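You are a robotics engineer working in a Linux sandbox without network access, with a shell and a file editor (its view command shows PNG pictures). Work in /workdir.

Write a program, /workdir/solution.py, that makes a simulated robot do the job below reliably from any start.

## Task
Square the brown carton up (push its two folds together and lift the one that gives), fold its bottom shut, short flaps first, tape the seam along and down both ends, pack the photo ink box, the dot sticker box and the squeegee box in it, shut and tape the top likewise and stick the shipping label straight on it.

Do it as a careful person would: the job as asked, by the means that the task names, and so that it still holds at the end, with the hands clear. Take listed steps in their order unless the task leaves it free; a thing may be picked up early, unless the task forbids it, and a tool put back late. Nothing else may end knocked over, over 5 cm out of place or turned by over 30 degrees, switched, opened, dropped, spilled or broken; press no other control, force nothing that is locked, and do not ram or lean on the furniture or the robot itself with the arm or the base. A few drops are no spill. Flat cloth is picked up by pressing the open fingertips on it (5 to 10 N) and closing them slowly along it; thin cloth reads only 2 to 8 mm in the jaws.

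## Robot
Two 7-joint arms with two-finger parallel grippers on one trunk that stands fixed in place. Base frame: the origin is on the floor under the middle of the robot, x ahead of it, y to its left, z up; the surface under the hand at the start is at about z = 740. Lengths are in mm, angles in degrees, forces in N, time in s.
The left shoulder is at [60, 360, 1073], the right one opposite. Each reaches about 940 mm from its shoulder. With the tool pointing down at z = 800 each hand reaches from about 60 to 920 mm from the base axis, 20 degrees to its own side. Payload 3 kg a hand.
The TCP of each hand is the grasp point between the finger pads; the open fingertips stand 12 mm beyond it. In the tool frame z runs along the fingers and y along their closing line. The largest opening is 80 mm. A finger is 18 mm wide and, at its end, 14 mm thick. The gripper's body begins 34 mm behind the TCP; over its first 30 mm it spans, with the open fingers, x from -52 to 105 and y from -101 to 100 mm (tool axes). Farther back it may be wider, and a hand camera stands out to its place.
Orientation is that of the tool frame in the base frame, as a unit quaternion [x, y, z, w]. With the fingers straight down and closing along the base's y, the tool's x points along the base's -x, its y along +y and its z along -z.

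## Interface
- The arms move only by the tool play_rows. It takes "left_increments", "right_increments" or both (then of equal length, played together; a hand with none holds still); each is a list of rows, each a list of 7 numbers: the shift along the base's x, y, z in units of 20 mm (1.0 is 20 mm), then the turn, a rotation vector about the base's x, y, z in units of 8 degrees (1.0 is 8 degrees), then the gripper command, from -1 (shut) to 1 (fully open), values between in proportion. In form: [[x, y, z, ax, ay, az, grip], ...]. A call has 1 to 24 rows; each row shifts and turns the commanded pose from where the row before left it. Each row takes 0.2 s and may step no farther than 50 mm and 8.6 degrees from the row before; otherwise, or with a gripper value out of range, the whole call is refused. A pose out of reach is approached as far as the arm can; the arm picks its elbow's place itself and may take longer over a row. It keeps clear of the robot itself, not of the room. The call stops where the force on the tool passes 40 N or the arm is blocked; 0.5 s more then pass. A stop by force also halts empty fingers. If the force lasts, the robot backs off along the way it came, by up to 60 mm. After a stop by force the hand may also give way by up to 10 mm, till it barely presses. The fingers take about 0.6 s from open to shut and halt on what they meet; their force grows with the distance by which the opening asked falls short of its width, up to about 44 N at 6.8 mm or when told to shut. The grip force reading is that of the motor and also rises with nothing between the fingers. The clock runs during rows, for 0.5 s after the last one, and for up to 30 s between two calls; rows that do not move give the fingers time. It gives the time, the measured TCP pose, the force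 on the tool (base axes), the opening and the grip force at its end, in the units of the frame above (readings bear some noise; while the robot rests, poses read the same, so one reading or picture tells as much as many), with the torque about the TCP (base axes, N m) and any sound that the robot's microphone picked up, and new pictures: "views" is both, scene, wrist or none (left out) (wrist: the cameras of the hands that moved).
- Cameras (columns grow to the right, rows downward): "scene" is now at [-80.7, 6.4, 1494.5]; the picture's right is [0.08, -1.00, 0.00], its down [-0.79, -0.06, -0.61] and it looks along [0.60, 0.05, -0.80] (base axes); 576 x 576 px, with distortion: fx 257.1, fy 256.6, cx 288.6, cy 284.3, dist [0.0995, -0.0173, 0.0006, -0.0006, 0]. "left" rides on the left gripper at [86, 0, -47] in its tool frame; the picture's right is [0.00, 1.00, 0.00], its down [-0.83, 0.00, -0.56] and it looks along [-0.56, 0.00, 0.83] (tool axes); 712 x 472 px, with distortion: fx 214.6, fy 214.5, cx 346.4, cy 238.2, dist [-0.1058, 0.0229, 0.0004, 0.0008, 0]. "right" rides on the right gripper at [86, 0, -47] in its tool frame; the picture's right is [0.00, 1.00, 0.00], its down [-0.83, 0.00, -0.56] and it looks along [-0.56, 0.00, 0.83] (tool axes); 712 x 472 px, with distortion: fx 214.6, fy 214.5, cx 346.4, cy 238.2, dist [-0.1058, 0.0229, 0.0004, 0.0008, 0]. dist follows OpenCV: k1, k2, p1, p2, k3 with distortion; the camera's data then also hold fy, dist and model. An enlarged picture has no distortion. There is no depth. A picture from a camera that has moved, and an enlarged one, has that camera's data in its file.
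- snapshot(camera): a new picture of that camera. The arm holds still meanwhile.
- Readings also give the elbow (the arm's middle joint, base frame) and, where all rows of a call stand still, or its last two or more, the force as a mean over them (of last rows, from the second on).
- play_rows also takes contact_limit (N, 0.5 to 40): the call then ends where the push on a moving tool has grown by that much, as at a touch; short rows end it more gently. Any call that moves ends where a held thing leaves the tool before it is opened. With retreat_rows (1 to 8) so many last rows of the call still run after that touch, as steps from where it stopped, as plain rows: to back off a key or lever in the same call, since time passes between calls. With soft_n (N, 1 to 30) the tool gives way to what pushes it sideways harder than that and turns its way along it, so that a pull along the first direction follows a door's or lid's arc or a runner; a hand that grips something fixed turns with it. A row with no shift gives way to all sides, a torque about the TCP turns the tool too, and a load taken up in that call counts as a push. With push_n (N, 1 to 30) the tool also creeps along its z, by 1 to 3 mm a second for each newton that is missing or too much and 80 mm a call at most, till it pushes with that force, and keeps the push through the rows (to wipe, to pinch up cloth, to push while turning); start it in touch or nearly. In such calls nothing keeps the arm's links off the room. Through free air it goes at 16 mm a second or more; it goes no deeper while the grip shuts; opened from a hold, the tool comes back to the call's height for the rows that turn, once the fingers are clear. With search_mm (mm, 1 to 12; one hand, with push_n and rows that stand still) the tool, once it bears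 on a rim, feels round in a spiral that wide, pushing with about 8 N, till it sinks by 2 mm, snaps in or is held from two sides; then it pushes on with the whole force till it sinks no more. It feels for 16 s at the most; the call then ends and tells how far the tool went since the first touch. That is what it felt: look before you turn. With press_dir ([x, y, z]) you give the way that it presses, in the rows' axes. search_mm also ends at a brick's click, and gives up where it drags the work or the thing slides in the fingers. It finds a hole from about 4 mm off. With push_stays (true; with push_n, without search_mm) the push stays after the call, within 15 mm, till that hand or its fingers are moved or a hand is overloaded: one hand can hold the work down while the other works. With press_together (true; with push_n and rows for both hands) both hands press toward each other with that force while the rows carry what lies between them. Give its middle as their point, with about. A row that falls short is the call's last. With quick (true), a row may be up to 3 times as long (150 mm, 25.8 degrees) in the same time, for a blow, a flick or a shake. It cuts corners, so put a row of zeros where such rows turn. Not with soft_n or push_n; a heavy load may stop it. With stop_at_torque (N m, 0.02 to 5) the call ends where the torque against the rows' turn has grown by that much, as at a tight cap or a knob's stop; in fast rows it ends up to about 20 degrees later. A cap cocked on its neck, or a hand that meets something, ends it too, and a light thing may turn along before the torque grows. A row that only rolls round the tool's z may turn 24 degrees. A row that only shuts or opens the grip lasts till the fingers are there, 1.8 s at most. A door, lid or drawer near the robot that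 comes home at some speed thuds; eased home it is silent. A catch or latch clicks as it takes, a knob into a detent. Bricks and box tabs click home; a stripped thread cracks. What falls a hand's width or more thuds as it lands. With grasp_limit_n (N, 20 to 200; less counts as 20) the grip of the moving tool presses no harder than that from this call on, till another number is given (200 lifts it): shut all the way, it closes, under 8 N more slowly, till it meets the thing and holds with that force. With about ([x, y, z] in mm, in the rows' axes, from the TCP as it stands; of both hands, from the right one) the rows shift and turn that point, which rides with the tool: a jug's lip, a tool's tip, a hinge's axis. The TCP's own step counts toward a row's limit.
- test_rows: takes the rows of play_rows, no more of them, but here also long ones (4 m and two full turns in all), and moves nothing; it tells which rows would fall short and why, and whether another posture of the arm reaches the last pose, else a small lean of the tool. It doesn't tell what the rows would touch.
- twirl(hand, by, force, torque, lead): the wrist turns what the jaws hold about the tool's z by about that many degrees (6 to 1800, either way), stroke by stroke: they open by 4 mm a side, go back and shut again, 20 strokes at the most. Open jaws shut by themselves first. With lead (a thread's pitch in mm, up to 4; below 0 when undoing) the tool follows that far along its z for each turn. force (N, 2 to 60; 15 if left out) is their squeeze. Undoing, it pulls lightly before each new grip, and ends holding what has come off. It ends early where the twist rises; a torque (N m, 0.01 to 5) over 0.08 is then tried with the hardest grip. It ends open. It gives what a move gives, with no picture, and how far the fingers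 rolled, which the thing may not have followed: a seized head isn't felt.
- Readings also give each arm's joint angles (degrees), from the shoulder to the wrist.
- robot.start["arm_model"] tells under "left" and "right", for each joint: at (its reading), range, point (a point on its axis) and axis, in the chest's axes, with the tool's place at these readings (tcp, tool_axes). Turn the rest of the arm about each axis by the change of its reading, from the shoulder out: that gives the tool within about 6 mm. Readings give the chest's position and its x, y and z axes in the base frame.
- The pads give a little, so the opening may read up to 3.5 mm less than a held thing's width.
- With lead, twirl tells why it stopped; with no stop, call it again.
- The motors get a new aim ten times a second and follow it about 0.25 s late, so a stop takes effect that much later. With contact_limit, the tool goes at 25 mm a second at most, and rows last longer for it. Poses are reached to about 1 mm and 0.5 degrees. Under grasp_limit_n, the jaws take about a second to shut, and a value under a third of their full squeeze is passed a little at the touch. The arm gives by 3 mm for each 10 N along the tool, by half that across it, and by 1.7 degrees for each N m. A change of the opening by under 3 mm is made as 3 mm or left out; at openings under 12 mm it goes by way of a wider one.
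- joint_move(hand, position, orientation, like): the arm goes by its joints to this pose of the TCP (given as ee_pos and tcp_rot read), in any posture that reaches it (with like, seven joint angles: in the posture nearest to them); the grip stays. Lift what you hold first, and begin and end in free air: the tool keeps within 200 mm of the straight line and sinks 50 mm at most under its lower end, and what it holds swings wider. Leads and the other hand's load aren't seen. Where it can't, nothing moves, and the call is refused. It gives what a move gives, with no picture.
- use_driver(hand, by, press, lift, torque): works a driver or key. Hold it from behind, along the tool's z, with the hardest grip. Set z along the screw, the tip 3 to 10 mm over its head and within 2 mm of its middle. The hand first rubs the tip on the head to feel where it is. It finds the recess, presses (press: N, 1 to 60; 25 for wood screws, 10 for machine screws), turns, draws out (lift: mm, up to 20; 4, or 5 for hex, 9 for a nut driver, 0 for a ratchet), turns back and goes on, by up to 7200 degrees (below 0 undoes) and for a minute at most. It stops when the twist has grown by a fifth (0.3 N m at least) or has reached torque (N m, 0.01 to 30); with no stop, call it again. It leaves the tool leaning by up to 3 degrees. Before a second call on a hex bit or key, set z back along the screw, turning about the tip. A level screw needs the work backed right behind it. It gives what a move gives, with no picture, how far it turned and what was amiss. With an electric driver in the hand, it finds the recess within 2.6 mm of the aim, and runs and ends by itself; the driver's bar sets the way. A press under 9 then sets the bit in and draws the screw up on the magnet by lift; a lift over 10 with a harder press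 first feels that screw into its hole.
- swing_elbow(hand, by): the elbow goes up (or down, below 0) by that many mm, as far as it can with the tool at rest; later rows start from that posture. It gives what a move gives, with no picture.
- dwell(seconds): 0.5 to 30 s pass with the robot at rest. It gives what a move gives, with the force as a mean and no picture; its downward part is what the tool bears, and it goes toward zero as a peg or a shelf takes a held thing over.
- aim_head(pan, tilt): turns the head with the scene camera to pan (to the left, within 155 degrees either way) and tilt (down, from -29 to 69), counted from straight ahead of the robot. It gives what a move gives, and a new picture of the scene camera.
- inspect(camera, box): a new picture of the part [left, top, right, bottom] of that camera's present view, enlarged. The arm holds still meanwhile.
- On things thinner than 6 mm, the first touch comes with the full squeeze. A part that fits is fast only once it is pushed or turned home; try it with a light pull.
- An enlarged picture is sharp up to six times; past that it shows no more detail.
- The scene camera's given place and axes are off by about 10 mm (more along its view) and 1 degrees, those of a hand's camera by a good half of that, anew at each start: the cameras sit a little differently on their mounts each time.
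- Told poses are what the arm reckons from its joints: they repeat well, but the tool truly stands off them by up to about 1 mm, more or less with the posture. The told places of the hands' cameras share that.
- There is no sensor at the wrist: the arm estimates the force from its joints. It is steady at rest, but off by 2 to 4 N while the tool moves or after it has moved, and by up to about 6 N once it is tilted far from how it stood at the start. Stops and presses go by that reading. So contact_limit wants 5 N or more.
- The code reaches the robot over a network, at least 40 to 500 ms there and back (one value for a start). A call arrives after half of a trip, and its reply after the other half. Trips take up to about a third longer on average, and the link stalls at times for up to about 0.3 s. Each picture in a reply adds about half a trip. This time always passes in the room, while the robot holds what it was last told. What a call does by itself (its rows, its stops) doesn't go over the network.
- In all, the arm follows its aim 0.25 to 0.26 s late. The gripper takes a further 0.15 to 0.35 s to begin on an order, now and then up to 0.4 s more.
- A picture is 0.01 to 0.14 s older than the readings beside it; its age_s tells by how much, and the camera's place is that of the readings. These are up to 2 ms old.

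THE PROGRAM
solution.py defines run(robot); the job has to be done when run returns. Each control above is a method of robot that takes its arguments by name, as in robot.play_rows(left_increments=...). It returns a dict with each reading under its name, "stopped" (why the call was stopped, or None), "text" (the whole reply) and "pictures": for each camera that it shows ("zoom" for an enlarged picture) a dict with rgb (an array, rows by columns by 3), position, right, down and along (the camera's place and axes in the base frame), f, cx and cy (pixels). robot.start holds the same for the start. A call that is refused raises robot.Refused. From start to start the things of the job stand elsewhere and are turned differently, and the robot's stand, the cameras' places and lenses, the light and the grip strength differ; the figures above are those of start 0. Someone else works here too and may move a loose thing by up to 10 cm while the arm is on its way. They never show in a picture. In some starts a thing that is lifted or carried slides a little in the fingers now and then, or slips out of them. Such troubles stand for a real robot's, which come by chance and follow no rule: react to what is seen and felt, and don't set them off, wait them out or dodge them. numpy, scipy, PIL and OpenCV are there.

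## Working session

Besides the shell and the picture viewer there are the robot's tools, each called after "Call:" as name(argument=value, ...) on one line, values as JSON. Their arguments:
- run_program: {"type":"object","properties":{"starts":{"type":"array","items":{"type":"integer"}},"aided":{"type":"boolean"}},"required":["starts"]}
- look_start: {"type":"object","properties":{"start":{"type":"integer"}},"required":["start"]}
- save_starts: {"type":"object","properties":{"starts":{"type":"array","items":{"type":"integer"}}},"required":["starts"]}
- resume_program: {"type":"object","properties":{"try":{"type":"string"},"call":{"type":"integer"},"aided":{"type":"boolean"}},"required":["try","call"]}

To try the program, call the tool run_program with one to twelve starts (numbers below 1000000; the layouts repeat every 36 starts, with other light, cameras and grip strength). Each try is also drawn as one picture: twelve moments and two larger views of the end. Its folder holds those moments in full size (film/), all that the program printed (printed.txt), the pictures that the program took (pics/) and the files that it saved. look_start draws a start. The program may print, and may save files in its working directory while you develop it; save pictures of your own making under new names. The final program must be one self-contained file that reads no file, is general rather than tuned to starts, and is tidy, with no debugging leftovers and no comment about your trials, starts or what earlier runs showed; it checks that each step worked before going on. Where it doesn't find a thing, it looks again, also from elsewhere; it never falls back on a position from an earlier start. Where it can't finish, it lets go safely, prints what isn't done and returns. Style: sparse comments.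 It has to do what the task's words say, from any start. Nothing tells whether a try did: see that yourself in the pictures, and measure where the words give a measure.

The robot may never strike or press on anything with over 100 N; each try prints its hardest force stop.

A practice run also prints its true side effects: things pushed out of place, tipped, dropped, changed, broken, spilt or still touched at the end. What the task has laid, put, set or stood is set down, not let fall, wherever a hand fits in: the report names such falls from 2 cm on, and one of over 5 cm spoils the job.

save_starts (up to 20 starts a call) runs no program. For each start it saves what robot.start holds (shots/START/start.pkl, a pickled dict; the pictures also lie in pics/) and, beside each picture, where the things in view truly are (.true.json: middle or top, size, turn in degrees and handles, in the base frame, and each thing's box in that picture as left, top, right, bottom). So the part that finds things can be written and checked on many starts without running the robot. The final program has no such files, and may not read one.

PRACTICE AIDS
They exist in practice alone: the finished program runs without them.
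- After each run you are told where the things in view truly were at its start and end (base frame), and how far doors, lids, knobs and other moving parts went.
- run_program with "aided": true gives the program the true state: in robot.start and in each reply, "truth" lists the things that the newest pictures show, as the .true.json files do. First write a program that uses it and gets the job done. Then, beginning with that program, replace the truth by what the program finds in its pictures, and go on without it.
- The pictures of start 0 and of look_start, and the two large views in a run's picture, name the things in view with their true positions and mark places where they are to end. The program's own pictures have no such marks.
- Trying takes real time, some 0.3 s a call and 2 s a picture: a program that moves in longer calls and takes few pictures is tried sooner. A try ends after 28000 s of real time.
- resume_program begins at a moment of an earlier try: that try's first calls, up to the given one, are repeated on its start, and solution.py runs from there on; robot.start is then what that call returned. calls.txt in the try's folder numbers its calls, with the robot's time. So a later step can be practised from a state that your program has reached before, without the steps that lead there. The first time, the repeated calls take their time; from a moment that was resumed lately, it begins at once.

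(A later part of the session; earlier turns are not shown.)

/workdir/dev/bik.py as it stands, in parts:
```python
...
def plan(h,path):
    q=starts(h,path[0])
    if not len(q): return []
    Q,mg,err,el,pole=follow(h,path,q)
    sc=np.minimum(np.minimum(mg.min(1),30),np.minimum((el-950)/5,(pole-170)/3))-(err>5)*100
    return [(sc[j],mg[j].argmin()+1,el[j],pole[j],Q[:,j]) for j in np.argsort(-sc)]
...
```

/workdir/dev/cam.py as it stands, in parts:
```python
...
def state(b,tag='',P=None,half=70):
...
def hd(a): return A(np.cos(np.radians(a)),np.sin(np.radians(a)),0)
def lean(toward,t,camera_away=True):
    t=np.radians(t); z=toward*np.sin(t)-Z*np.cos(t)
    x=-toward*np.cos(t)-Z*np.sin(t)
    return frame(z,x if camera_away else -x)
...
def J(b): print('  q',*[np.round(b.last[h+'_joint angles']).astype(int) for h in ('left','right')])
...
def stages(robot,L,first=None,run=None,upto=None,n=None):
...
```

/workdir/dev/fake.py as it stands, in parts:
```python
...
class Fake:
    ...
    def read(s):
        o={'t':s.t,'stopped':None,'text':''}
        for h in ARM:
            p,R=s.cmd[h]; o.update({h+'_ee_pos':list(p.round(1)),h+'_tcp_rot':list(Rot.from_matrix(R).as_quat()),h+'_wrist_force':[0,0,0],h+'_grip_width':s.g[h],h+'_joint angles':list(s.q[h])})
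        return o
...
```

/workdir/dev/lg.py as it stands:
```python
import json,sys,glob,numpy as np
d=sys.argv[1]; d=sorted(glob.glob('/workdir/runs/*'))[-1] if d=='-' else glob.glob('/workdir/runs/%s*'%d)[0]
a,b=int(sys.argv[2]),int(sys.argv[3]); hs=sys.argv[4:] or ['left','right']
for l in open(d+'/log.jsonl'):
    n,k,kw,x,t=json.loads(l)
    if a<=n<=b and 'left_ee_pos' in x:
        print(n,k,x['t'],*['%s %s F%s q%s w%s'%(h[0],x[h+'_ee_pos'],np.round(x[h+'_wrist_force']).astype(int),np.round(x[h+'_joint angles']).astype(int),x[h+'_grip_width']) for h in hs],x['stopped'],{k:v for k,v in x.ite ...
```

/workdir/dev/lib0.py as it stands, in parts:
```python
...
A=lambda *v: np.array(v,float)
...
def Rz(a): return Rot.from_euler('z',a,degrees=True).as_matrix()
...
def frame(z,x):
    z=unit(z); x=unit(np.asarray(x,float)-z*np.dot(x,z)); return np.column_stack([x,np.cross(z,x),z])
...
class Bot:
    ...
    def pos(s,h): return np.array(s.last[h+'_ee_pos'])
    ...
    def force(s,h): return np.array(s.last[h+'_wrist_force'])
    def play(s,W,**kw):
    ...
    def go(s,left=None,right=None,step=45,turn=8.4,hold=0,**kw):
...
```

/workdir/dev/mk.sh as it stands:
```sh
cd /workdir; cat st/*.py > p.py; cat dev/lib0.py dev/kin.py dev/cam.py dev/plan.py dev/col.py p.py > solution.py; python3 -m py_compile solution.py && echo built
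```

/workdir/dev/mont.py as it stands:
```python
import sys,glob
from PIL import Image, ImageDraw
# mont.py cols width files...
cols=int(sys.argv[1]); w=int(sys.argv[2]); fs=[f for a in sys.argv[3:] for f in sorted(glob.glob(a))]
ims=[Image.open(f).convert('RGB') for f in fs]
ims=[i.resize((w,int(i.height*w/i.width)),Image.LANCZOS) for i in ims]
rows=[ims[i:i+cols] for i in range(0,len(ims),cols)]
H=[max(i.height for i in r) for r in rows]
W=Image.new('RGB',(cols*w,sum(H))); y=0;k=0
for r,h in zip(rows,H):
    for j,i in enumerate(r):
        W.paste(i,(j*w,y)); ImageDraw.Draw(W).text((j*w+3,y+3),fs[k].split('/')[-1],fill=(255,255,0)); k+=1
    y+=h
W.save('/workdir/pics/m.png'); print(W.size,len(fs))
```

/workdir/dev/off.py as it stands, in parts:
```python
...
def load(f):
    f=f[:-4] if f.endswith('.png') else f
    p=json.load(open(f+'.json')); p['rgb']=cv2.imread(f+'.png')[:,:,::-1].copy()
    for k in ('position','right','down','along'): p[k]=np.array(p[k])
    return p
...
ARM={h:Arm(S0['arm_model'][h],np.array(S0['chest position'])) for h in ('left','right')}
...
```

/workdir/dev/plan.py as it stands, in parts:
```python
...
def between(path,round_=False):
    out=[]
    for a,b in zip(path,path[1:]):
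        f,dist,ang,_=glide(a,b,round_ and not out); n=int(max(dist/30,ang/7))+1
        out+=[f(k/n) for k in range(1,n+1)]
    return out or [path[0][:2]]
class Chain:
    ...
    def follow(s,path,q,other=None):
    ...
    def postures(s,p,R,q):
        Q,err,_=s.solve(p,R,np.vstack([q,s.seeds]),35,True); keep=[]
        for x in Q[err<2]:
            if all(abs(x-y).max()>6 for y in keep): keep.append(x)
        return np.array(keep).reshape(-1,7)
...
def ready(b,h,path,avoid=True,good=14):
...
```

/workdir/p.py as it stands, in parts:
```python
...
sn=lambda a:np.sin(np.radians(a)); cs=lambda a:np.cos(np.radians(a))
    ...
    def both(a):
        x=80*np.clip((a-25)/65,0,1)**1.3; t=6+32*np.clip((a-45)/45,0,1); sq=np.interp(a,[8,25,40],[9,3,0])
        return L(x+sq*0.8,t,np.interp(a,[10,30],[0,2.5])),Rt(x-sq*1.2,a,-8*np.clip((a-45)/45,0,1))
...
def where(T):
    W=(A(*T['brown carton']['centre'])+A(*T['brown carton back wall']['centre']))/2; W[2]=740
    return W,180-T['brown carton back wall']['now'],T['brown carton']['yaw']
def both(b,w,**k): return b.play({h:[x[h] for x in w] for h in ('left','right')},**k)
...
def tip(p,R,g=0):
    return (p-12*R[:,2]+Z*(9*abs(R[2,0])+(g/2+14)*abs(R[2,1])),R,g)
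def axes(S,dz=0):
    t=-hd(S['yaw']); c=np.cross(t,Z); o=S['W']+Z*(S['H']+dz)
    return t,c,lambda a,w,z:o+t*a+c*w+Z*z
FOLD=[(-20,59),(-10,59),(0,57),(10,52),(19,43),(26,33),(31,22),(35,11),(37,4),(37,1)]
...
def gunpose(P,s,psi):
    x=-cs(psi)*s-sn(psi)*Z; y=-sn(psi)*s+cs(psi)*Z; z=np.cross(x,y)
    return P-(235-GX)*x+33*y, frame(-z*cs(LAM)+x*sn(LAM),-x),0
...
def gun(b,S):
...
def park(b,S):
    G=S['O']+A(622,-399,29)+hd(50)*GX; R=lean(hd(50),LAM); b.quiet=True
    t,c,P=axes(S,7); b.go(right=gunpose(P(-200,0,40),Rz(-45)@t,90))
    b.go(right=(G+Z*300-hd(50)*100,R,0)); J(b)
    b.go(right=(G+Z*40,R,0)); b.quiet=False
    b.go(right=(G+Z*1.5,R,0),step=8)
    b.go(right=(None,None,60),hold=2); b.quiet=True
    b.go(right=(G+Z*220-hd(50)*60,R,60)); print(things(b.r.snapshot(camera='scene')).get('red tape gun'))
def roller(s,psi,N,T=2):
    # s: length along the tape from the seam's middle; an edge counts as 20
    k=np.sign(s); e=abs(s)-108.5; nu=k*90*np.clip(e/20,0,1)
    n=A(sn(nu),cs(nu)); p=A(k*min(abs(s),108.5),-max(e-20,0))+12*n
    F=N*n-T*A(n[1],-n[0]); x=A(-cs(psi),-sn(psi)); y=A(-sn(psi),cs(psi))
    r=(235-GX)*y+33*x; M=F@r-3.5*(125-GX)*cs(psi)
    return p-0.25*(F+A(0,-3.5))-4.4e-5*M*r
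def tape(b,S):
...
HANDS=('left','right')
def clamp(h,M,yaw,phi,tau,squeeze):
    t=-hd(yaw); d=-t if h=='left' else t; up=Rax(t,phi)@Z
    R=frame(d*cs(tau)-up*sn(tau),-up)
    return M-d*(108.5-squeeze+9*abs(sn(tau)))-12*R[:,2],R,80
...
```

View /workdir/runs/044_start1/film.png

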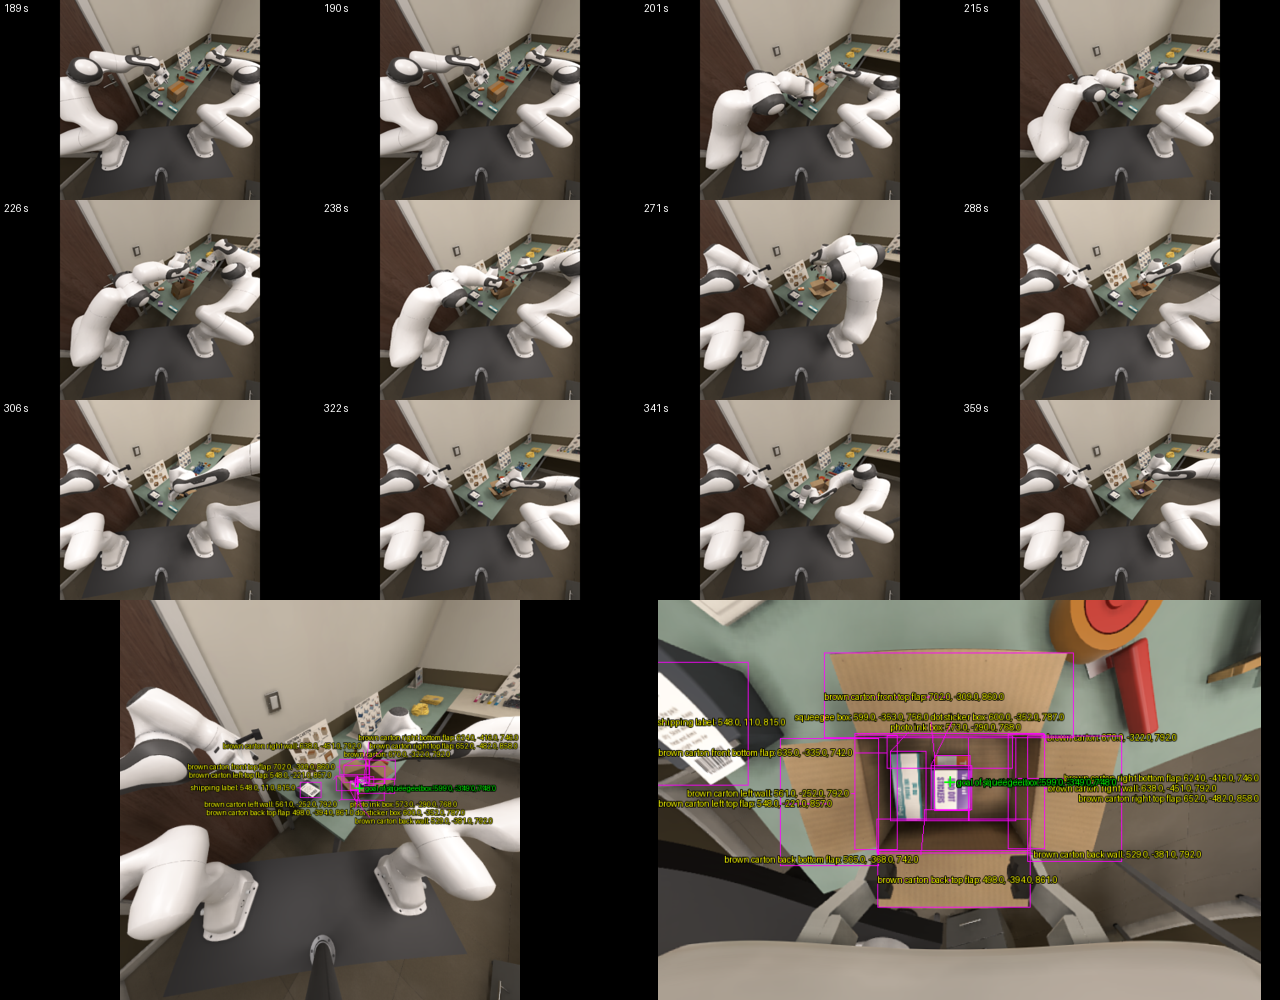

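View /workdir/start0/pics/000_scene.png

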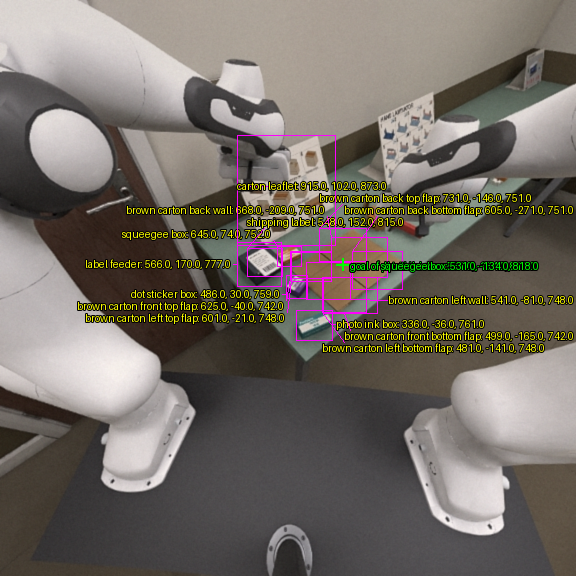

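```bash
cd /workdir; cat > st/70_top.py <<'EOF'
def short2(b,S):
    W,s,H=S['W'],hd(S['yaw']),S['H']; b.quiet=True; t=10
    def one(h,x,z):
        d=s if h=='left' else -s
        zt=d*sn(t)-Z*cs(t); up=d*cs(t)+Z*sn(t)
        return (W+d*(x-105)+Z*(H+z)-40*up-12*zt,frame(zt,hd(S['yaw']-90)),80)
    pose=lambda x,z:{h:one(h,x,z) for h in HANDS}
    path=[(-86,20),(-76,30),(-61,44),(-43,53),(-28,57),(-16,58),(-4,56),(8,52),(20,45),(30,35),(36,22),(38,8),(36,-4),(32,-13),(28,-19),(25,-22)]
    for h in ('right','left'): ready(b,h,[one(h,-98,130),one(h,-98,20)]+[one(h,*p) for p in path[::3]])
    b.go(**pose(-98,20)); J(b)
    b.quiet=False
    both(b,[pose(*p) for p in path]); J(b); state(b,'in',W+Z*100)
    both(b,[pose(*p) for p in [(25,-15),(25,0),(25,20),(20,50),(10,90),(0,110)]])
    S['W'],S['a'],S['yaw']=where(state(b,'short',W+Z*100))
def slide(b,S):
    W0,y0=S['W'],S['yaw']; W1=S['O']+U*345+V*190; y1=-64; b.quiet=True
    at=lambda k,s,z=0:{h:clamp(h,W0+(W1-W0)*k+Z*(70+z),y0+(y1-y0)*k,180,-46,s) for h in HANDS}
    for h in HANDS: ready(b,h,[at(0,-50,130)[h],at(0,0)[h],at(1,0)[h]])
    b.go(**at(0,-20)); J(b); b.quiet=False
    b.go(**at(0,0),step=10); b.go(**at(0,4),step=3)
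    b.go(**at(1,4),step=20); b.go(**at(1,-5),step=5); b.quiet=True
    b.go(**at(1,-50,130))
    S['W'],S['a'],S['yaw']=where(state(b,'slid',W1+Z*100)); print(S['W'],W1)
def long2(b,S):
    t,c,P=axes(S,3.5); b.quiet=True
    R0=lean(c,4); RL=S['RL']=lean(Rz(25)@-c,45); RR=lean(c,25); F=[(-75,22),(-58,32),(-45,42),(-32,52)]+FOLD
    ready(b,'left',[tip(P(70,175,110),RL),tip(P(70,165,22),RL)]+[tip(P(70,75-x,z),RL) for x,z in F[::4]])
    ready(b,'right',[tip(P(0,-36,110),R0,80),tip(P(0,-36,-19),R0,80),tip(P(-5,-36,100),R0,80),tip(P(-50,-170,90),RR),tip(P(-50,-170,22),RR),tip(P(-50,-38,0),RR)]); J(b)
    b.go(right=tip(P(0,-36,-19),R0,80),left=tip(P(70,165,22),RL),step=30); b.quiet=False
    b.play({'left':[tip(P(70,75-x,z),RL) for x,z in F]})
    b.go(left=tip(P(70,38,-4),RL),right=tip(P(-5,-36,100),R0,80)); b.quiet=True
    state(b,'far',S['W']+Z*100)
    b.go(right=tip(P(-50,-175,90),RR))
    b.go(right=tip(P(-50,-165,22),RR)); b.quiet=False
    b.play({'right':[tip(P(-50,x-75,z),RR) for x,z in F+[(37,-1)]]}); J(b)
    state(b,'near',S['W']+Z*100); b.quiet=True
    b.go(left=tip(P(70,38,35),RL,70))
    b.go(left=tip(P(52,0,35),RL,70)); b.quiet=False
    b.go(left=tip(P(52,0,-4),RL,70),step=15)
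    b.go(right=tip(P(-120,-80,150),RR))
    S['W'],S['a'],S['yaw']=where(state(b,'held',S['W']+Z*100))
def gun2(b,S): gun(b,S)
def tape3(b,S): tape(b,S)
def tape4(b,S):
    t,c,P=axes(S,7); b.quiet=True
    g=lambda a,z,psi:gunpose(P(a,0,z),t,psi)
    def run(*K):
        W=[]
        for k0,k1 in zip(K,K[1:]):
            n=int(max(abs(k1[0]-k0[0])/(3.5 if 108<abs(k0[0]+k1[0])/2<129 else 9),abs(k1[1]-k0[1])/5))+1
            for i in range(n):
                k=A(*k0)+(A(*k1)-k0)*(i+1)/n; W.append(g(*roller(*k),k[1]))
        b.play({'right':W}); print('  ',K[-1],roller(*K[-1]).round(1),b.force('right').round(),b.last['right_torque'],b.last['right_grip_width'],b.force('left').round())
    for K in ([(119,9,75),(124,9,73),(130,11,68),(135,13,60)],[(136,10,52),(135,6,44),(134,2,38),(132,-2,34),(128,-3,34)],[(124,-3,34),(120,-3,34),(117,-3,34),(114.5,-3,34)]):
        b.play({'right':[g(*k) for k in K]}); print('  ',K[-1],b.force('right').round(),b.last['right_torque'],b.last['right_grip_width'])
    run((138,34,7),(160,34,7))
    run((160,34,7),(182,34,7)); J(b); state(b,'wall',P(60,0,0),50)
    b.go(right=g(140,-40,40)); b.go(right=g(195,-10,55)); b.go(right=g(170,60,75))
    b.go(right=g(-120,90,95)); b.go(left=(b.pos('left')+Z*80+t*100,))
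    S['W'],S['a'],S['yaw']=where(state(b,'taped',P(0,0,0),50))
def park2(b,S): park(b,S)
EOF
cat > st/99_run.py <<'EOF'
def run(robot):
    stages(robot,[pack,short2,slide,long2,gun2],first='pack',run='044_start1')
EOF
sh dev/mk.sh
```

```text
built
```

Call:
resume_program(try="044_start1", call=179, aided=true)

```text
start 1: the program ran to its end; ended at 405 s after 20 calls; force stops 0; side effects: none; picture: runs/045_start1/film.png
truly, at the start (base frame, mm): brown carton middle [562.0, -244.0, 742.0], turned -45.0 degrees; photo ink box middle [346.0, -192.0, 761.0], turned -134.0 degrees; brown carton inside top [531.0, -275.0, 818.0], turned -45.0 degrees; dot sticker box middle [436.0, -50.0, 759.0], turned -100.0 degrees; squeegee box middle [716.0, -85.0, 752.0], turned 94.0 degrees; shipping label middle [548.0, 11.0, 815.0], turned -45.0 degrees; label feeder middle [566.0, 29.0, 777.0], turned -45.0 degrees; brown carton back bottom flap middle [605.0, -413.0, 751.0], turned to 0.0 degrees (shut 90.0, open 0.0); brown carton front bottom flap middle [499.0, -307.0, 742.0], turned to 0.0 degrees (shut 90.0, open 0.0); brown carton left bottom flap middle [481.0, -283.0, 748.0], turned to 0.0 degrees (shut 90.0, open 0.0); brown carton left top flap middle [601.0, -163.0, 748.0], turned to 0.0 degrees (shut 90.0, open 0.0); brown carton back wall middle [668.0, -350.0, 751.0], turned to 178.0 degrees (shut 90.0, open 0.0); brown carton front top flap middle [625.0, -181.0, 742.0], turned to 0.0 degrees (shut 90.0, open 0.0); light switch rocker middle [872.0, 165.0, 1193.0], turned to 7.0 degrees (shut -7.0, open 7.0); brown carton left wall middle [541.0, -223.0, 748.0], turned to 2.0 degrees (shut 90.0, open 0.0); carton leaflet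 middle [915.0, -40.0, 873.0], turned -45.0 degrees
truly, at the end (base frame, mm): brown carton middle [652.0, -240.0, 792.0], turned -66.0 degrees; photo ink box middle [556.0, -219.0, 768.0], turned 25.0 degrees; dot sticker box middle [583.0, -275.0, 787.0], turned -156.0 degrees; shipping label middle [548.0, 11.0, 815.0], turned -45.0 degrees; brown carton right top flap middle [612.0, -340.0, 855.0], turned to 66.2 degrees (shut 90.0, open 0.0); brown carton front top flap middle [683.0, -226.0, 861.0], turned to -62.5 degrees (shut 90.0, open 0.0); brown carton right wall middle [627.0, -371.0, 792.0], turned to 88.1 degrees (shut 90.0, open 0.0); brown carton left top flap middle [554.0, -208.0, 854.0], turned to 67.0 degrees (shut 90.0, open 0.0); brown carton back top flap middle [483.0, -322.0, 861.0], turned to -61.5 degrees (shut 90.0, open 0.0); brown carton right bottom flap middle [610.0, -337.0, 745.0], turned to 89.7 degrees (shut 90.0, open 0.0); brown carton left wall middle [539.0, -177.0, 792.0], turned to 88.1 degrees (shut 90.0, open 0.0); brown carton back wall middle [514.0, -308.0, 792.0], turned to 91.9 degrees (shut 90.0, open 0.0); brown carton front bottom flap middle [617.0, -256.0, 742.0], turned to 90.1 degrees (shut 90.0, open 0.0); brown carton back bottom flap middle [549.0, -292.0, 742.0], turned to 90.0 degrees (shut 90.0, open 0.0); carton leaflet middle [915.0, -40.0, 873.0], turned -45.0 degrees; brown carton left bottom flap middle [556.0, -211.0, 745.0], turned to 89.7 degrees (shut 90.0, open 0.0)
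truly, parts that move: brown carton back bottom flap turns from 90 (shut) to 0 (open) degrees: 0 at the start, 0 to 90.2 on the way, 90 at the end; brown carton front bottom flap turns from 90 (shut) to 0 (open) degrees: 0 at the start, 0 to 90.2 on the way, 90.1 at the end; brown carton left bottom flap turns from 90 (shut) to 0 (open) degrees: 0 at the start, 0 to 89.9 on the way, 89.7 at the end; brown carton left top flap turns from 90 (shut) to 0 (open) degrees: 0 at the start, -119 to 126.8 on the way, 67 at the end; brown carton back wall turns from 90 (shut) to 0 (open) degrees: 178 at the start, 91.9 to 178 on the way, 91.9 at the end; brown carton front top flap turns from 90 (shut) to 0 (open) degrees: 0 at the start, -119 to 0.1 on the way, -62.5 at the end; light switch rocker turns from -7 (shut) to 7 (open) degrees: 7 at the start, 7 to 7 on the way, 7 at the end; brown carton left wall turns from 90 (shut) to 0 (open) degrees: 2 at the start, 2 to 88.1 on the way, 88.1 at the end
  ready right direct 28 True
  ready left direct 10 True
   jm 26 of 30 [-84. -34. 123. 105.  42.  52.  42.]
t370.3 l [512.2, -124.1, 976.6] F[ 0  1 -1] w80 
  q [-83. -36. 121. 105.  44.  53.  40.]
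  q [-89 -45 130 106  55  45  34] [-62  52  52  92 -35  62 -22]
t377.1 l [555.4, -240.1, 825.3] F[ 0 -2  0] w80 | r [640.9, -463.2, 824.3] F[-1  4  3] w80 
  q [-102  -65  136   71   53   54   47] [-61  48  52 112 -38  49 -10]
in [671.0, -323.0, 792.0] -69.0 90 kbf90 ktf-62 kw92 fbf90 lbf90 ltf127 lw88 rbf90 rtf126 rw88
t379.6 l [547.0, -214.9, 956.1] F[ 1  0 -1] w80 | r [650.4, -489.0, 955.5] F[0 1 0] w80 
short [671.0, -323.0, 792.0] -70.0 90 kbf90 ktf-62 kw92 ftf-62 lbf90 ltf67 lw88 rbf90 rtf66 rw88
== short2 call 187 real 250
  ready left direct 22 False
  ready right direct 30 False
  q [-98 -57 142  91 111  32  81] [-55  57  42  89  -1  74  52]
t390.6 l [557.2, -234.6, 818.4] F[ 2  4 -2] w80 | r [640.6, -468.9, 818.6] F[-1  0 -1] w80 
t391.8 l [560.0, -235.4, 818.4] F[-2 10  0] w80 | r [639.6, -468.5, 819.1] F[ 1 -6 -2] w80 
t393.8 l [531.3, -162.9, 818.2] F[-3  9 -2] w80 | r [635.7, -385.8, 819.3] F[ 2 -7 -2] w80 
t395.2 l [526.4, -158.5, 818.8] F[ 0 -1 -2] w80 | r [638.5, -388.6, 818.7] F[ 0  3 -1] w80 
slid [652.0, -240.0, 792.0] -66.0 90 kbf90 ktf-62 kw92 ftf-62 lbf90 ltf67 lw88 rbf90 rtf66 rw88
[ 583. -274.  740.] [ 583.30212793 -273.60155108  740.        ]
== slide call 196 real 274
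  ready left direct -52 True
  REACH left  row 2 (row 2: the arm is stretched; short by 5.0 mm and 3.0 degrees)
ABORT reach ["ready(b,'left',[tip(P(70,175,110),RL),tip(P(70,165,22),RL)]+[tip(P(70,75-x,z),RL) for x,z "]
  q [-144  -75  141   24   80   96  -82] [-54  46  49  89   3  84  56]
abort [652.0, -240.0, 792.0] -66.0 90 kbf90 ktf-62 kw92 fbf90 ftf-62 ltf67 lw88 rbf90 rtf66 rw88
```

```bash
cd /workdir; python3 - <<'EOF'
import re
s=open('st/70_top.py').read()
s=s.replace("""    ready(b,'left',[tip(P(70,175,110),RL),tip(P(70,165,22),RL)]+[tip(P(70,75-x,z),RL) for x,z in F[::4]])""",
"""    L=lambda x,z:tip(P(70,75-x,z),lean(Rz(np.interp(x,[-75,10],[65,25]))@-c,45))
    ready(b,'left',[L(-95,110),L(-90,22)]+[L(x,z) for x,z in F[::4]])""")
s=s.replace("left=tip(P(70,165,22),RL),step=30","left=L(-90,22),step=30")
s=s.replace("b.play({'left':[tip(P(70,75-x,z),RL) for x,z in F]})","b.play({'left':[L(x,z) for x,z in [(-83,22),(-75,22),(-66,27)]+F[1:]]})")
open('st/70_top.py','w').write(s)
EOF
cat > st/99_run.py <<'EOF'
def run(robot):
    stages(robot,[slide,long2,gun2],first='slide',run='045_start1')
EOF
sh dev/mk.sh
cat > /tmp/t.py <<'EOF'
exec(open('/workdir/dev/off.py').read())
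exec(open('/workdir/dev/plan.py').read())
exec(open('/workdir/p.py').read())
S=pickle.load(open('/workdir/runs/045_start1/slide.pkl','rb'))
t,c,P=axes(S,3.5); F=[(-75,22),(-58,32),(-45,42),(-32,52)]+FOLD
ch=Chain(ARM['left'],1)
for r0 in (45,55,65,80):
  for r1 in (25,40):
    L=lambda x,z:tip(P(70,75-x,z),lean(Rz(np.interp(x,[-75,10],[r0,r1]))@-c,45))
    path=[L(-95,110),L(-90,22)]+[L(x,z) for x,z in F[::4]]
    Q=ch.postures(*path[0][:2],np.zeros(7))
    print(r0,r1,ch.follow(between(path),Q)[1].max() if len(Q) else None)
EOF
python3 /tmp/t.py
```

```text
built
45 25 30.0
45 40 30.0
55 25 30.0
55 40 30.0
65 25 30.0
65 40 30.0
80 25 30.0
80 40 30.0
```

```bash
cd /workdir; sed -i 's/\[-75,10\],\[65,25\]/[-75,10],[55,25]/' st/70_top.py; sh dev/mk.sh
```

```text
built
```

Call:
resume_program(try="045_start1", call=196, aided=true)

```text
start 1: the program ran to its end; ended at 458 s after 26 calls; force stops 0; side effects: order back top is still touched; order front top is still touched; order gun is still touched; picture: runs/046_start1/film.png
truly, at the start (base frame, mm): brown carton middle [562.0, -244.0, 742.0], turned -45.0 degrees; photo ink box middle [346.0, -192.0, 761.0], turned -134.0 degrees; brown carton inside top [531.0, -275.0, 818.0], turned -45.0 degrees; dot sticker box middle [436.0, -50.0, 759.0], turned -100.0 degrees; squeegee box middle [716.0, -85.0, 752.0], turned 94.0 degrees; shipping label middle [548.0, 11.0, 815.0], turned -45.0 degrees; label feeder middle [566.0, 29.0, 777.0], turned -45.0 degrees; brown carton back bottom flap middle [605.0, -413.0, 751.0], turned to 0.0 degrees (shut 90.0, open 0.0); brown carton front bottom flap middle [499.0, -307.0, 742.0], turned to 0.0 degrees (shut 90.0, open 0.0);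 brown carton left bottom flap middle [481.0, -283.0, 748.0], turned to 0.0 degrees (shut 90.0, open 0.0); brown carton left top flap middle [601.0, -163.0, 748.0], turned to 0.0 degrees (shut 90.0, open 0.0); brown carton back wall middle [668.0, -350.0, 751.0], turned to 178.0 degrees (shut 90.0, open 0.0); brown carton front top flap middle [625.0, -181.0, 742.0], turned to 0.0 degrees (shut 90.0, open 0.0); light switch rocker middle [872.0, 165.0, 1193.0], turned to 7.0 degrees (shut -7.0, open 7.0); brown carton left wall middle [541.0, -223.0, 748.0], turned to 2.0 degrees (shut 90.0, open 0.0); carton leaflet middle [915.0, -40.0, 873.0], turned -45.0 degrees
truly, at the end (base frame, mm): brown carton middle [638.0, -238.0, 792.0], turned -60.0 degrees; photo ink box middle [540.0, -226.0, 768.0], turned 31.0 degrees; brown carton inside top [571.0, -276.0, 748.0], turned -60.0 degrees; dot sticker box middle [573.0, -279.0, 786.0], turned -151.0 degrees; squeegee box middle [572.0, -279.0, 755.0], turned -151.0 degrees; shipping label middle [548.0, 11.0, 815.0], turned -45.0 degrees; brown carton left top flap middle [539.0, -218.0, 839.0], turned to 90.0 degrees (shut 90.0, open 0.0); brown carton front top flap middle [604.0, -257.0, 843.0], turned to 90.3 degrees (shut 90.0, open 0.0); brown carton back top flap middle [539.0, -299.0, 847.0], turned to 83.9 degrees (shut 90.0, open 0.0); red tape gun middle [694.0, -471.0, 966.0], turned 91.0 degrees; brown carton left wall middle [519.0, -185.0, 792.0], turned to 88.1 degrees (shut 90.0, open 0.0); brown carton right top flap middle [605.0, -338.0, 839.0], turned to 90.0 degrees (shut 90.0, open 0.0); brown carton front bottom flap middle [604.0, -257.0, 742.0], turned to 90.0 degrees (shut 90.0, open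 0.0); brown carton back wall middle [506.0, -318.0, 792.0], turned to 91.9 degrees (shut 90.0, open 0.0); brown carton back bottom flap middle [540.0, -299.0, 742.0], turned to 90.0 degrees (shut 90.0, open 0.0); brown carton right bottom flap middle [605.0, -338.0, 745.0], turned to 89.7 degrees (shut 90.0, open 0.0)
truly, parts that move: brown carton back bottom flap turns from 90 (shut) to 0 (open) degrees: 0 at the start, 0 to 90 on the way, 90 at the end; brown carton front bottom flap turns from 90 (shut) to 0 (open) degrees: 0 at the start, 0 to 90.1 on the way, 90 at the end; brown carton left bottom flap turns from 90 (shut) to 0 (open) degrees: 0 at the start, 0 to 89.8 on the way, 89.7 at the end; brown carton left top flap turns from 90 (shut) to 0 (open) degrees: 0 at the start, -62.7 to 126.8 on the way, 90 at the end; brown carton back wall turns from 90 (shut) to 0 (open) degrees: 178 at the start, 91.9 to 178 on the way, 91.9 at the end; brown carton front top flap turns from 90 (shut) to 0 (open) degrees: 0 at the start, -62.6 to 90.3 on the way, 90.3 at the end; light switch rocker turns from -7 (shut) to 7 (open) degrees: 7 at the start, 7 to 7 on the way, 7 at the end; brown carton left wall turns from 90 (shut) to 0 (open) degrees: 2 at the start, 2 to 88.1 on the way, 88.1 at the end
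  ready left direct 24 True
  ready right direct -50 False
   jm 11 of 11 [-80.  62.  97. 133. -67.  72.  28.]
t407.6 r [549.4, -289.7, 967.7] F[ 0  1 -1] w80 
  q [-81.  59.  96. 134. -65.  70.  27.]
  q [-125  -61  132   62   89   78 -102] [-80  59  96 134 -65  70  27]
t414.6 l [597.3, -188.1, 875.8] F[ 1  6 27] w0 
t417.1 l [593.3, -190.1, 858.7] F[-4  4 35] w0 | r [551.0, -292.7, 956.9] F[0 0 1] w80 
far [641.0, -241.0, 792.0] -62.0 90 kbf90 ktf-62 kw92 fbf90 ftf90 lbf90 ltf90 lw88 rbf90 rtf90
t425.7 r [565.6, -335.8, 860.9] F[4 2 7] w0 
  q [-122  -68  138   60   84   87 -122] [-45  20  36 146 -42  -5   6]
near [642.0, -241.0, 792.0] -62.0 90 kbf90 ktf87 kw92 ftf90 lbf90 ltf90 lw88 rbf90 rtf90 rw88
t430.8 l [567.1, -220.5, 859.1] F[-3  4  9] w70 
t432.8 r [554.3, -417.8, 1008.8] F[ 0  0 -1] w0 
held [638.0, -238.0, 792.0] -60.0 90 kbf90 ktf84 kw92 fbf90 ftf90 lbf90 ltf90 lw88 rbf90 rtf90
== long2 call 213 real 112
[-130, -13]
  ready right direct -4 False
   jm 4 of 4 [-61.  80.  83.  67. -55.  67. -50.]
t437.7 r [823.3, -566.9, 968.7] F[-1  0  0] w0 
  q [-60.  77.  79.  67. -50.  65. -51.]
t445.3 r [850.0, -536.8, 770.0] F[1 1 4] w22 
  q [-119  -67  140   60   83   85 -120] [-65  62  74  68 -34  70 -57]
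  q [-119  -67  140   60   83   85 -120] [-101   31   90  127 -124   21  -80]
  ready right direct -50 False
   jm 16 of 16 [ -95.   80.   84.  124.  -63.   21. -191.]
t456.8 r [683.9, -472.2, 1027.0] F[ 0  0 -3] w22 
  q [ -95.   80.   84.  124.  -63.   21. -191.]
  q [-119  -67  140   60   83   85 -120] [ -95   80   85  124  -62   21 -192]
== gun2 call 222 real 174
```

```bash
cd /workdir; python3 dev/lg.py - 197 213 | cut -c1-260; python3 dev/mont.py 3 500 "runs/046_start1/pics/*zoom*.png"
```

```text
197 play_rows 403.4 l [697.1, -131.9, 967.1] F[-1  2  1] q[-121  -58  131   69   89   75  -89] w0.0 r [657.9, -429.3, 948.9] F[0 2 0] q[-54  46  49  89   3  84  56] w79.6 None {}
198 play_rows 404.8 l [711.8, -132.6, 969.1] F[-1  0  0] q[-125  -61  132   62   89   78 -102] w0.0 r [658.0, -429.3, 948.9] F[0 2 0] q[-54  46  49  89   3  84  56] w79.6 None {}
199 joint_move 407.6 l [711.6, -132.7, 969.2] F[ 0 -1  0] q[-125  -61  132   62   89   78 -102] w0.0 r [549.4, -289.7, 967.7] F[ 0  1 -1] q[-81  59  96 134 -65  70  27] w79.6 None {}
200 play_rows 408.6 l [711.8, -132.6, 969.2] F[ 0 -2  0] q[-125  -61  132   62   89   78 -102] w0.0 r [549.5, -288.4, 967.5] F[ 0  1 -1] q[-80  59  96 134 -65  70  27] w79.6 None {}
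201 play_rows 410.6 l [707.6, -134.8, 881.0] F[ 1  1 -2] q[-127  -66  137   62   91   72 -107] w0.0 r [549.5, -287.6, 840.0] F[0 0 4] q[-72  62  77 134 -79  59  33] w79.9 None {}
202 play_rows 414.6 l [597.3, -188.1, 875.8] F[ 1  6 27] q[-123  -67  138   59   83   89 -121] w0.0 r [548.0, -288.4, 838.8] F[-2 -1  0] q[-72  62  77 134 -80  59  33] w79.6 None {}
203 play_rows 417.1 l [593.3, -190.1, 858.7] F[-4  4 35] q[-122  -68  138   60   84   87 -123] w0.0 r [551.0, -292.7, 956.9] F[0 0 1] q[-80  59  94 134 -66  68  27] w79.6 None {}
205 play_rows 420.5 l [593.4, -190.1, 858.7] F[-5  4 34] q[-122  -68  138   60   84   87 -122] w0.0 r [438.8, -392.2, 949.6] F[ 2 -1  0] q[-135   41  109  166  -61   22    6] w0.0 None {}
206 play_rows 421.9 l [593.4, -190.1, 858.7] F[-5  3 34] q[-122  -68  138   60   84   87 -123] w0.0 r [447.8, -387.7, 881.1] F[-1  1  1] q[-110   15   86  166  -47   -6   -3] w0.0 None {}
207 play_rows 425.7 l [593.4, -190.2, 858.7] F[-5  4 34] q[-122  -68  138   60   84   87 -122] w0.0 r [565.6, -335.8, 860.9] F[4 2 7] q[-45  20  36 146 -42  -5   6] w0.0 None {}
209 play_rows 427.5 l [592.3, -188.0, 879.4] F[2 4 0] q[-121  -66  137   61   83   88 -121] w70.0 r [564.5, -335.9, 859.5] F[0 2 7] q[-45  20  36 146 -42  -4   6] w0.0 None {}
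210 play_rows 429.0 l [567.6, -220.0, 894.7] F[3 4 1] q[-118  -64  137   62   84   87 -118] w69.7 r [564.5, -337.1, 859.2] F[-2 -2  6] q[-44  20  35 146 -42  -5   6] w0.0 None {}
211 play_rows 430.8 l [567.1, -220.5, 859.1] F[-3  4  9] q[-119  -67  140   61   83   84 -120] w69.7 r [564.9, -336.4, 859.2] F[0 0 5] q[-44  20  35 146 -42  -5   6] w0.0 None {}
212 play_rows 432.8 l [567.4, -220.6, 859.1] F[-2  4 10] q[-119  -67  140   60   83   85 -120] w69.7 r [554.3, -417.8, 1008.8] F[ 0  0 -1] q[-119   31  106  147  -34   26  -10] w0.0 None {}
(1500, 1000) 4
```

View /workdir/pics/m.png

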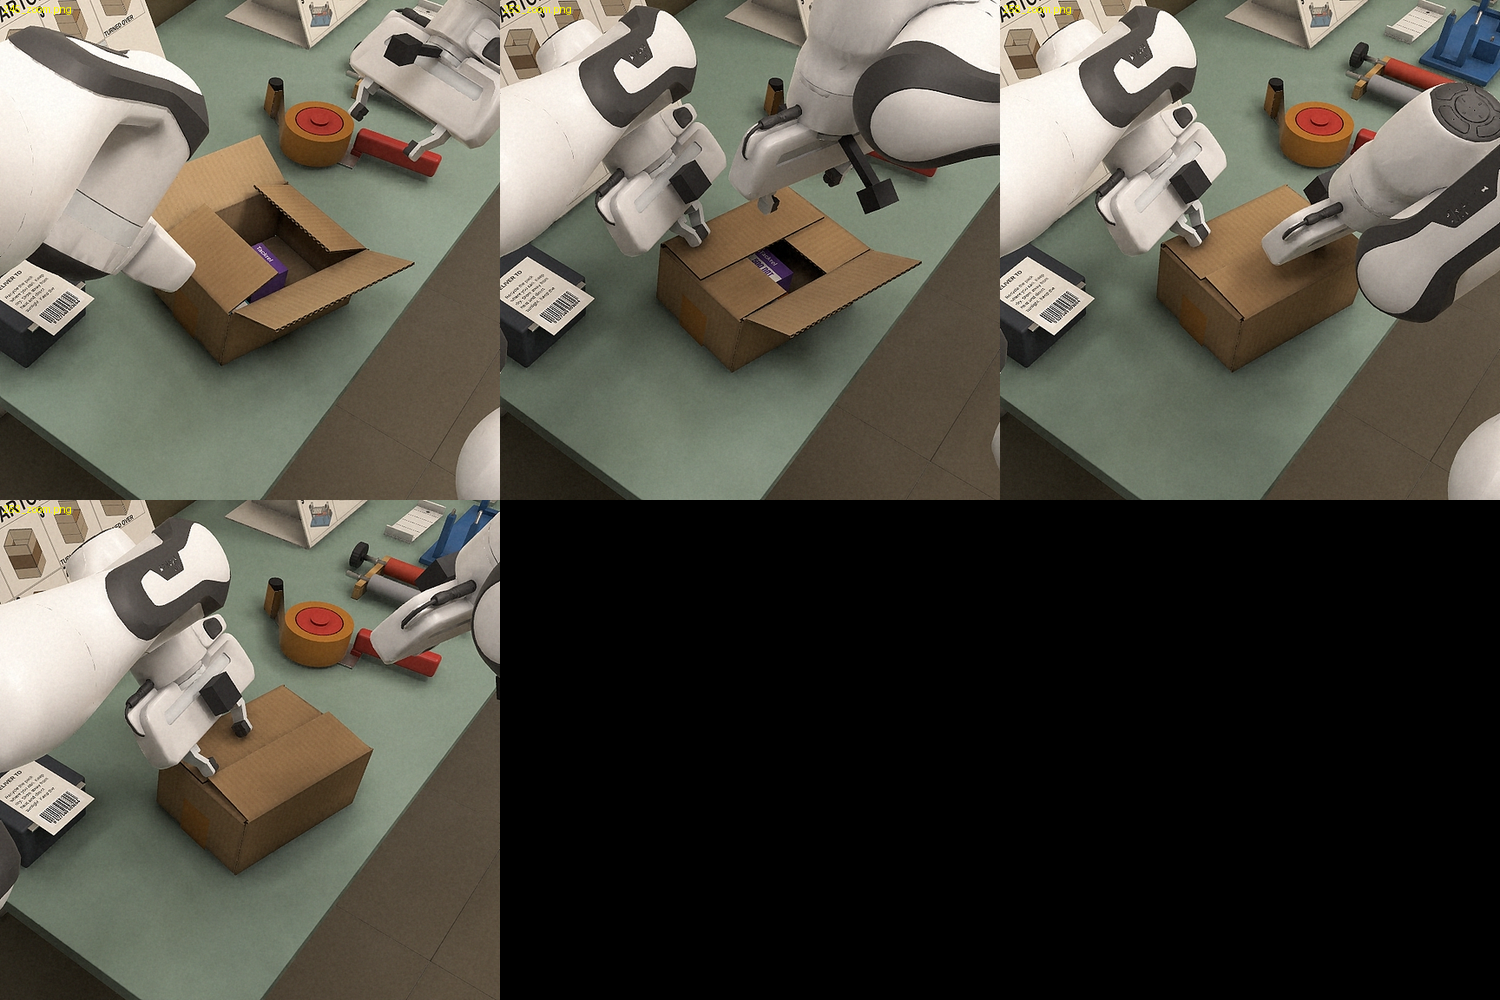

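```bash
cd /workdir; ls runs/046_start1/film; python3 - <<'EOF'
from PIL import Image
import glob
fs=sorted(glob.glob('runs/046_start1/film/*.png'))
print([Image.open(f).size for f in fs[:3]])
EOF
python3 dev/lg.py 037 48 60 | cut -c1-220
```

```text
00_357s.png
01_357s.png
02_377s.png
03_377s.png
04_397s.png
05_397s.png
06_420s.png
07_420s.png
08_443s.png
09_443s.png
10_458s.png
11_458s.png
[(640, 400), (640, 400), (640, 400)]
48 play_rows 91.6 l [643.8, -152.2, 1031.1] F[ 0  2 -1] q[  6  60  52  56   2  74 -88] w0.0 r [528.0, -304.4, 1039.0] F[0 0 0] q[-26 -15  32 138  12  51 -32] w79.9 None {}
49 play_rows 93.6 l [626.6, -162.2, 989.0] F[ 2  0 -1] q[  4  60  52  65   2  67 -90] w0.0 r [528.3, -303.9, 911.3] F[0 0 4] q[-27   2  33 145   1  30 -24] w79.9 None {}
50 play_rows 96.3 l [562.2, -199.9, 935.7] F[-2  0  6] q[  4  59  52  79   3  53 -90] w0.0 r [528.7, -303.6, 911.1] F[2 1 3] q[-27   2  33 145   1  30 -24] w79.9 None {}
51 play_rows 98.2 l [563.7, -199.2, 933.5] F[-1  5 11] q[  4  59  52  79   3  53 -90] w0.0 r [530.1, -308.2, 1029.2] F[-1  0  0] q[-25 -13  30 139  11  49 -32] w79.9 None {}
52 play_rows 100.0 l [564.0, -199.1, 933.5] F[ 0  4 12] q[  4  59  52  79   3  53 -90] w0.0 r [476.4, -391.5, 1021.4] F[2 0 0] q[-18 -27  12 159  39  32 -67] w0.0 None {}
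53 play_rows 101.4 l [564.1, -199.1, 933.5] F[ 0  4 12] q[  4  59  52  79   3  53 -90] w0.0 r [489.5, -384.0, 988.8] F[2 1 1] q[-15 -20  13 158  43  26 -69] w0.0 None {}
54 play_rows 104.4 l [562.0, -200.4, 933.4] F[-2 -1 10] q[  4  59  52  79   3  53 -90] w0.0 r [549.9, -350.0, 934.7] F[6 1 8] q[-11  -1  16 149  50  14 -73] w0.0 None {}
56 play_rows 106.2 l [564.0, -197.7, 965.7] F[-1  2 -2] q[  3  56  53  79   4  55 -88] w69.7 r [548.7, -350.2, 933.2] F[0 0 7] q[-12  -1  16 149  50  14 -72] w0.0 None {}
57 play_rows 107.6 l [539.8, -232.7, 965.5] F[ 1  0 -2] q[  7  57  53  78   3  53 -86] w69.7 r [548.6, -350.4, 933.1] F[0 0 6] q[-12  -1  16 149  50  14 -72] w0.0 None {}
58 play_rows 109.5 l [539.6, -234.0, 933.3] F[-4  1 11] q[  8  60  52  78   3  51 -88] w69.4 r [549.1, -350.0, 933.0] F[3 0 5] q[-11  -1  16 149  50  14 -73] w0.0 None {}
59 play_rows 111.6 l [540.8, -233.3, 933.1] F[-2  1 12] q[  8  60  52  78   3  51 -88] w69.4 r [546.0, -432.5, 1081.3] F[ 0 -1  0] q[-23 -18  10 142  31  41 -63] w0.0 None {}
```

```bash
cd /workdir
cat > st/99_run.py <<'EOF'
def run(robot):
    stages(robot,[gun2,tape3,tape4,park2],first='gun2',run='046_start1')
EOF
sh dev/mk.sh
```

```text
built
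```

Call:
resume_program(try="046_start1", call=222, aided=true)

```text
start 1: the program ran to its end; ended at 479 s after 11 calls; force stops 0; side effects: order front top is still touched; order gun is still touched; picture: runs/047_start1/film.png
truly, at the start (base frame, mm): brown carton middle [562.0, -244.0, 742.0], turned -45.0 degrees; photo ink box middle [346.0, -192.0, 761.0], turned -134.0 degrees; brown carton inside top [531.0, -275.0, 818.0], turned -45.0 degrees; dot sticker box middle [436.0, -50.0, 759.0], turned -100.0 degrees; squeegee box middle [716.0, -85.0, 752.0], turned 94.0 degrees; shipping label middle [548.0, 11.0, 815.0], turned -45.0 degrees; label feeder middle [566.0, 29.0, 777.0], turned -45.0 degrees; brown carton back bottom flap middle [605.0, -413.0, 751.0], turned to 0.0 degrees (shut 90.0, open 0.0); brown carton front bottom flap middle [499.0, -307.0, 742.0], turned to 0.0 degrees (shut 90.0, open 0.0); brown carton left bottom flap middle [481.0, -283.0, 748.0], turned to 0.0 degrees (shut 90.0, open 0.0); brown carton left top flap middle [601.0, -163.0, 748.0], turned to 0.0 degrees (shut 90.0, open 0.0); brown carton back wall middle [668.0, -350.0, 751.0], turned to 178.0 degrees (shut 90.0, open 0.0); brown carton front top flap middle [625.0, -181.0, 742.0], turned to 0.0 degrees (shut 90.0, open 0.0); light switch rocker middle [872.0, 165.0, 1193.0], turned to 7.0 degrees (shut -7.0, open 7.0); brown carton left wall middle [541.0, -223.0, 748.0], turned to 2.0 degrees (shut 90.0, open 0.0); carton leaflet middle [915.0, -40.0, 873.0], turned -45.0 degrees
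truly, at the end (base frame, mm): brown carton middle [638.0, -237.0, 792.0], turned -60.0 degrees; dot sticker box middle [573.0, -278.0, 787.0], turned -151.0 degrees; squeegee box middle [573.0, -279.0, 756.0], turned -150.0 degrees; shipping label middle [548.0, 11.0, 815.0], turned -45.0 degrees; brown carton front top flap middle [606.0, -256.0, 845.0], turned to 87.2 degrees (shut 90.0, open 0.0); brown carton left top flap middle [540.0, -217.0, 840.0], turned to 89.6 degrees (shut 90.0, open 0.0); red tape gun middle [505.0, -148.0, 1003.0], turned -35.0 degrees; brown carton left wall middle [519.0, -185.0, 793.0], turned to 88.1 degrees (shut 90.0, open 0.0); brown carton back top flap middle [529.0, -305.0, 874.0], turned to 39.9 degrees (shut 90.0, open 0.0); brown carton front bottom flap middle [604.0, -257.0, 742.0], turned to 90.0 degrees (shut 90.0, open 0.0); brown carton right top flap middle [606.0, -337.0, 841.0], turned to 89.4 degrees (shut 90.0, open 0.0); brown carton back wall middle [507.0, -318.0, 795.0], turned to 91.9 degrees (shut 90.0, open 0.0); brown carton right bottom flap middle [605.0, -338.0, 747.0], turned to 89.7 degrees (shut 90.0, open 0.0); brown carton right wall middle [625.0, -370.0, 793.0], turned to 88.1 degrees (shut 90.0, open 0.0); label feeder middle [566.0, 29.0, 777.0], turned -45.0 degrees; carton leaflet middle [915.0, -40.0, 873.0], turned -45.0 degrees
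truly, parts that move: brown carton back bottom flap turns from 90 (shut) to 0 (open) degrees: 0 at the start, 0 to 90 on the way, 90 at the end; brown carton front bottom flap turns from 90 (shut) to 0 (open) degrees: 0 at the start, 0 to 90.1 on the way, 90 at the end; brown carton left bottom flap turns from 90 (shut) to 0 (open) degrees: 0 at the start, 0 to 89.7 on the way, 89.7 at the end; brown carton left top flap turns from 90 (shut) to 0 (open) degrees: 0 at the start, 0 to 106.8 on the way, 89.6 at the end; brown carton back wall turns from 90 (shut) to 0 (open) degrees: 178 at the start, 91.9 to 178 on the way, 91.9 at the end; brown carton front top flap turns from 90 (shut) to 0 (open) degrees: 0 at the start, -62.5 to 90.3 on the way, 87.2 at the end; light switch rocker turns from -7 (shut) to 7 (open) degrees: 7 at the start, 7 to 7 on the way, 7 at the end; brown carton left wall turns from 90 (shut) to 0 (open) degrees: 2 at the start, 2 to 88.1 on the way, 88.1 at the end
   (-176, 108, 4.5, 0) [-112.2  -42.9] [ 2. -3. -4.] [-0.61, -0.76, -0.42] 22.1 [-2.  3. 10.]
   (-128.5, 108, 4.5) [-110.7    5.9] [-1. -0. -4.] [-0.11, -0.13, -0.12] 21.8 [-2.  3. 10.]
   (-40, 80, 11) [-36.2  10.1] [ 1. -0. -5.] [0.12, -0.16, 0.08] 21.8 [-1.  2.  9.]
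  q [-127  -74  139   45   84   88 -116] [ -98   58   93  140 -124   15 -128]
   (108.5, 76, 10) [113.4  10. ] [ 0. -0. -4.] [0.22, -0.2, 0.12] 21.8 [-2.  6. 10.]
top [637.0, -238.0, 792.0] -60.0 90 kbf90 ktf40 kw92 fbf90 ftf90 lbf90 ltf90 lw88 rtf90
== tape3 call 231 real 130
  REACH right row 4 (row 4: the arm would meet the other arm; short by 23.0 mm and 6.0 degrees)
ABORT reach ["b.play({'right':[g(*k) for k in K]}); print('  ',K[-1],b.force('right').round(),b.last['ri"]
  q [-128  -74  140   45   84   89 -116] [ -84   53  113  157 -130   49 -105]
abort [638.0, -237.0, 792.0] -60.0 89 kbf90 ktf40 kw92 fbf90 ftf87 lbf90 ltf90 lw88 rtf89
```

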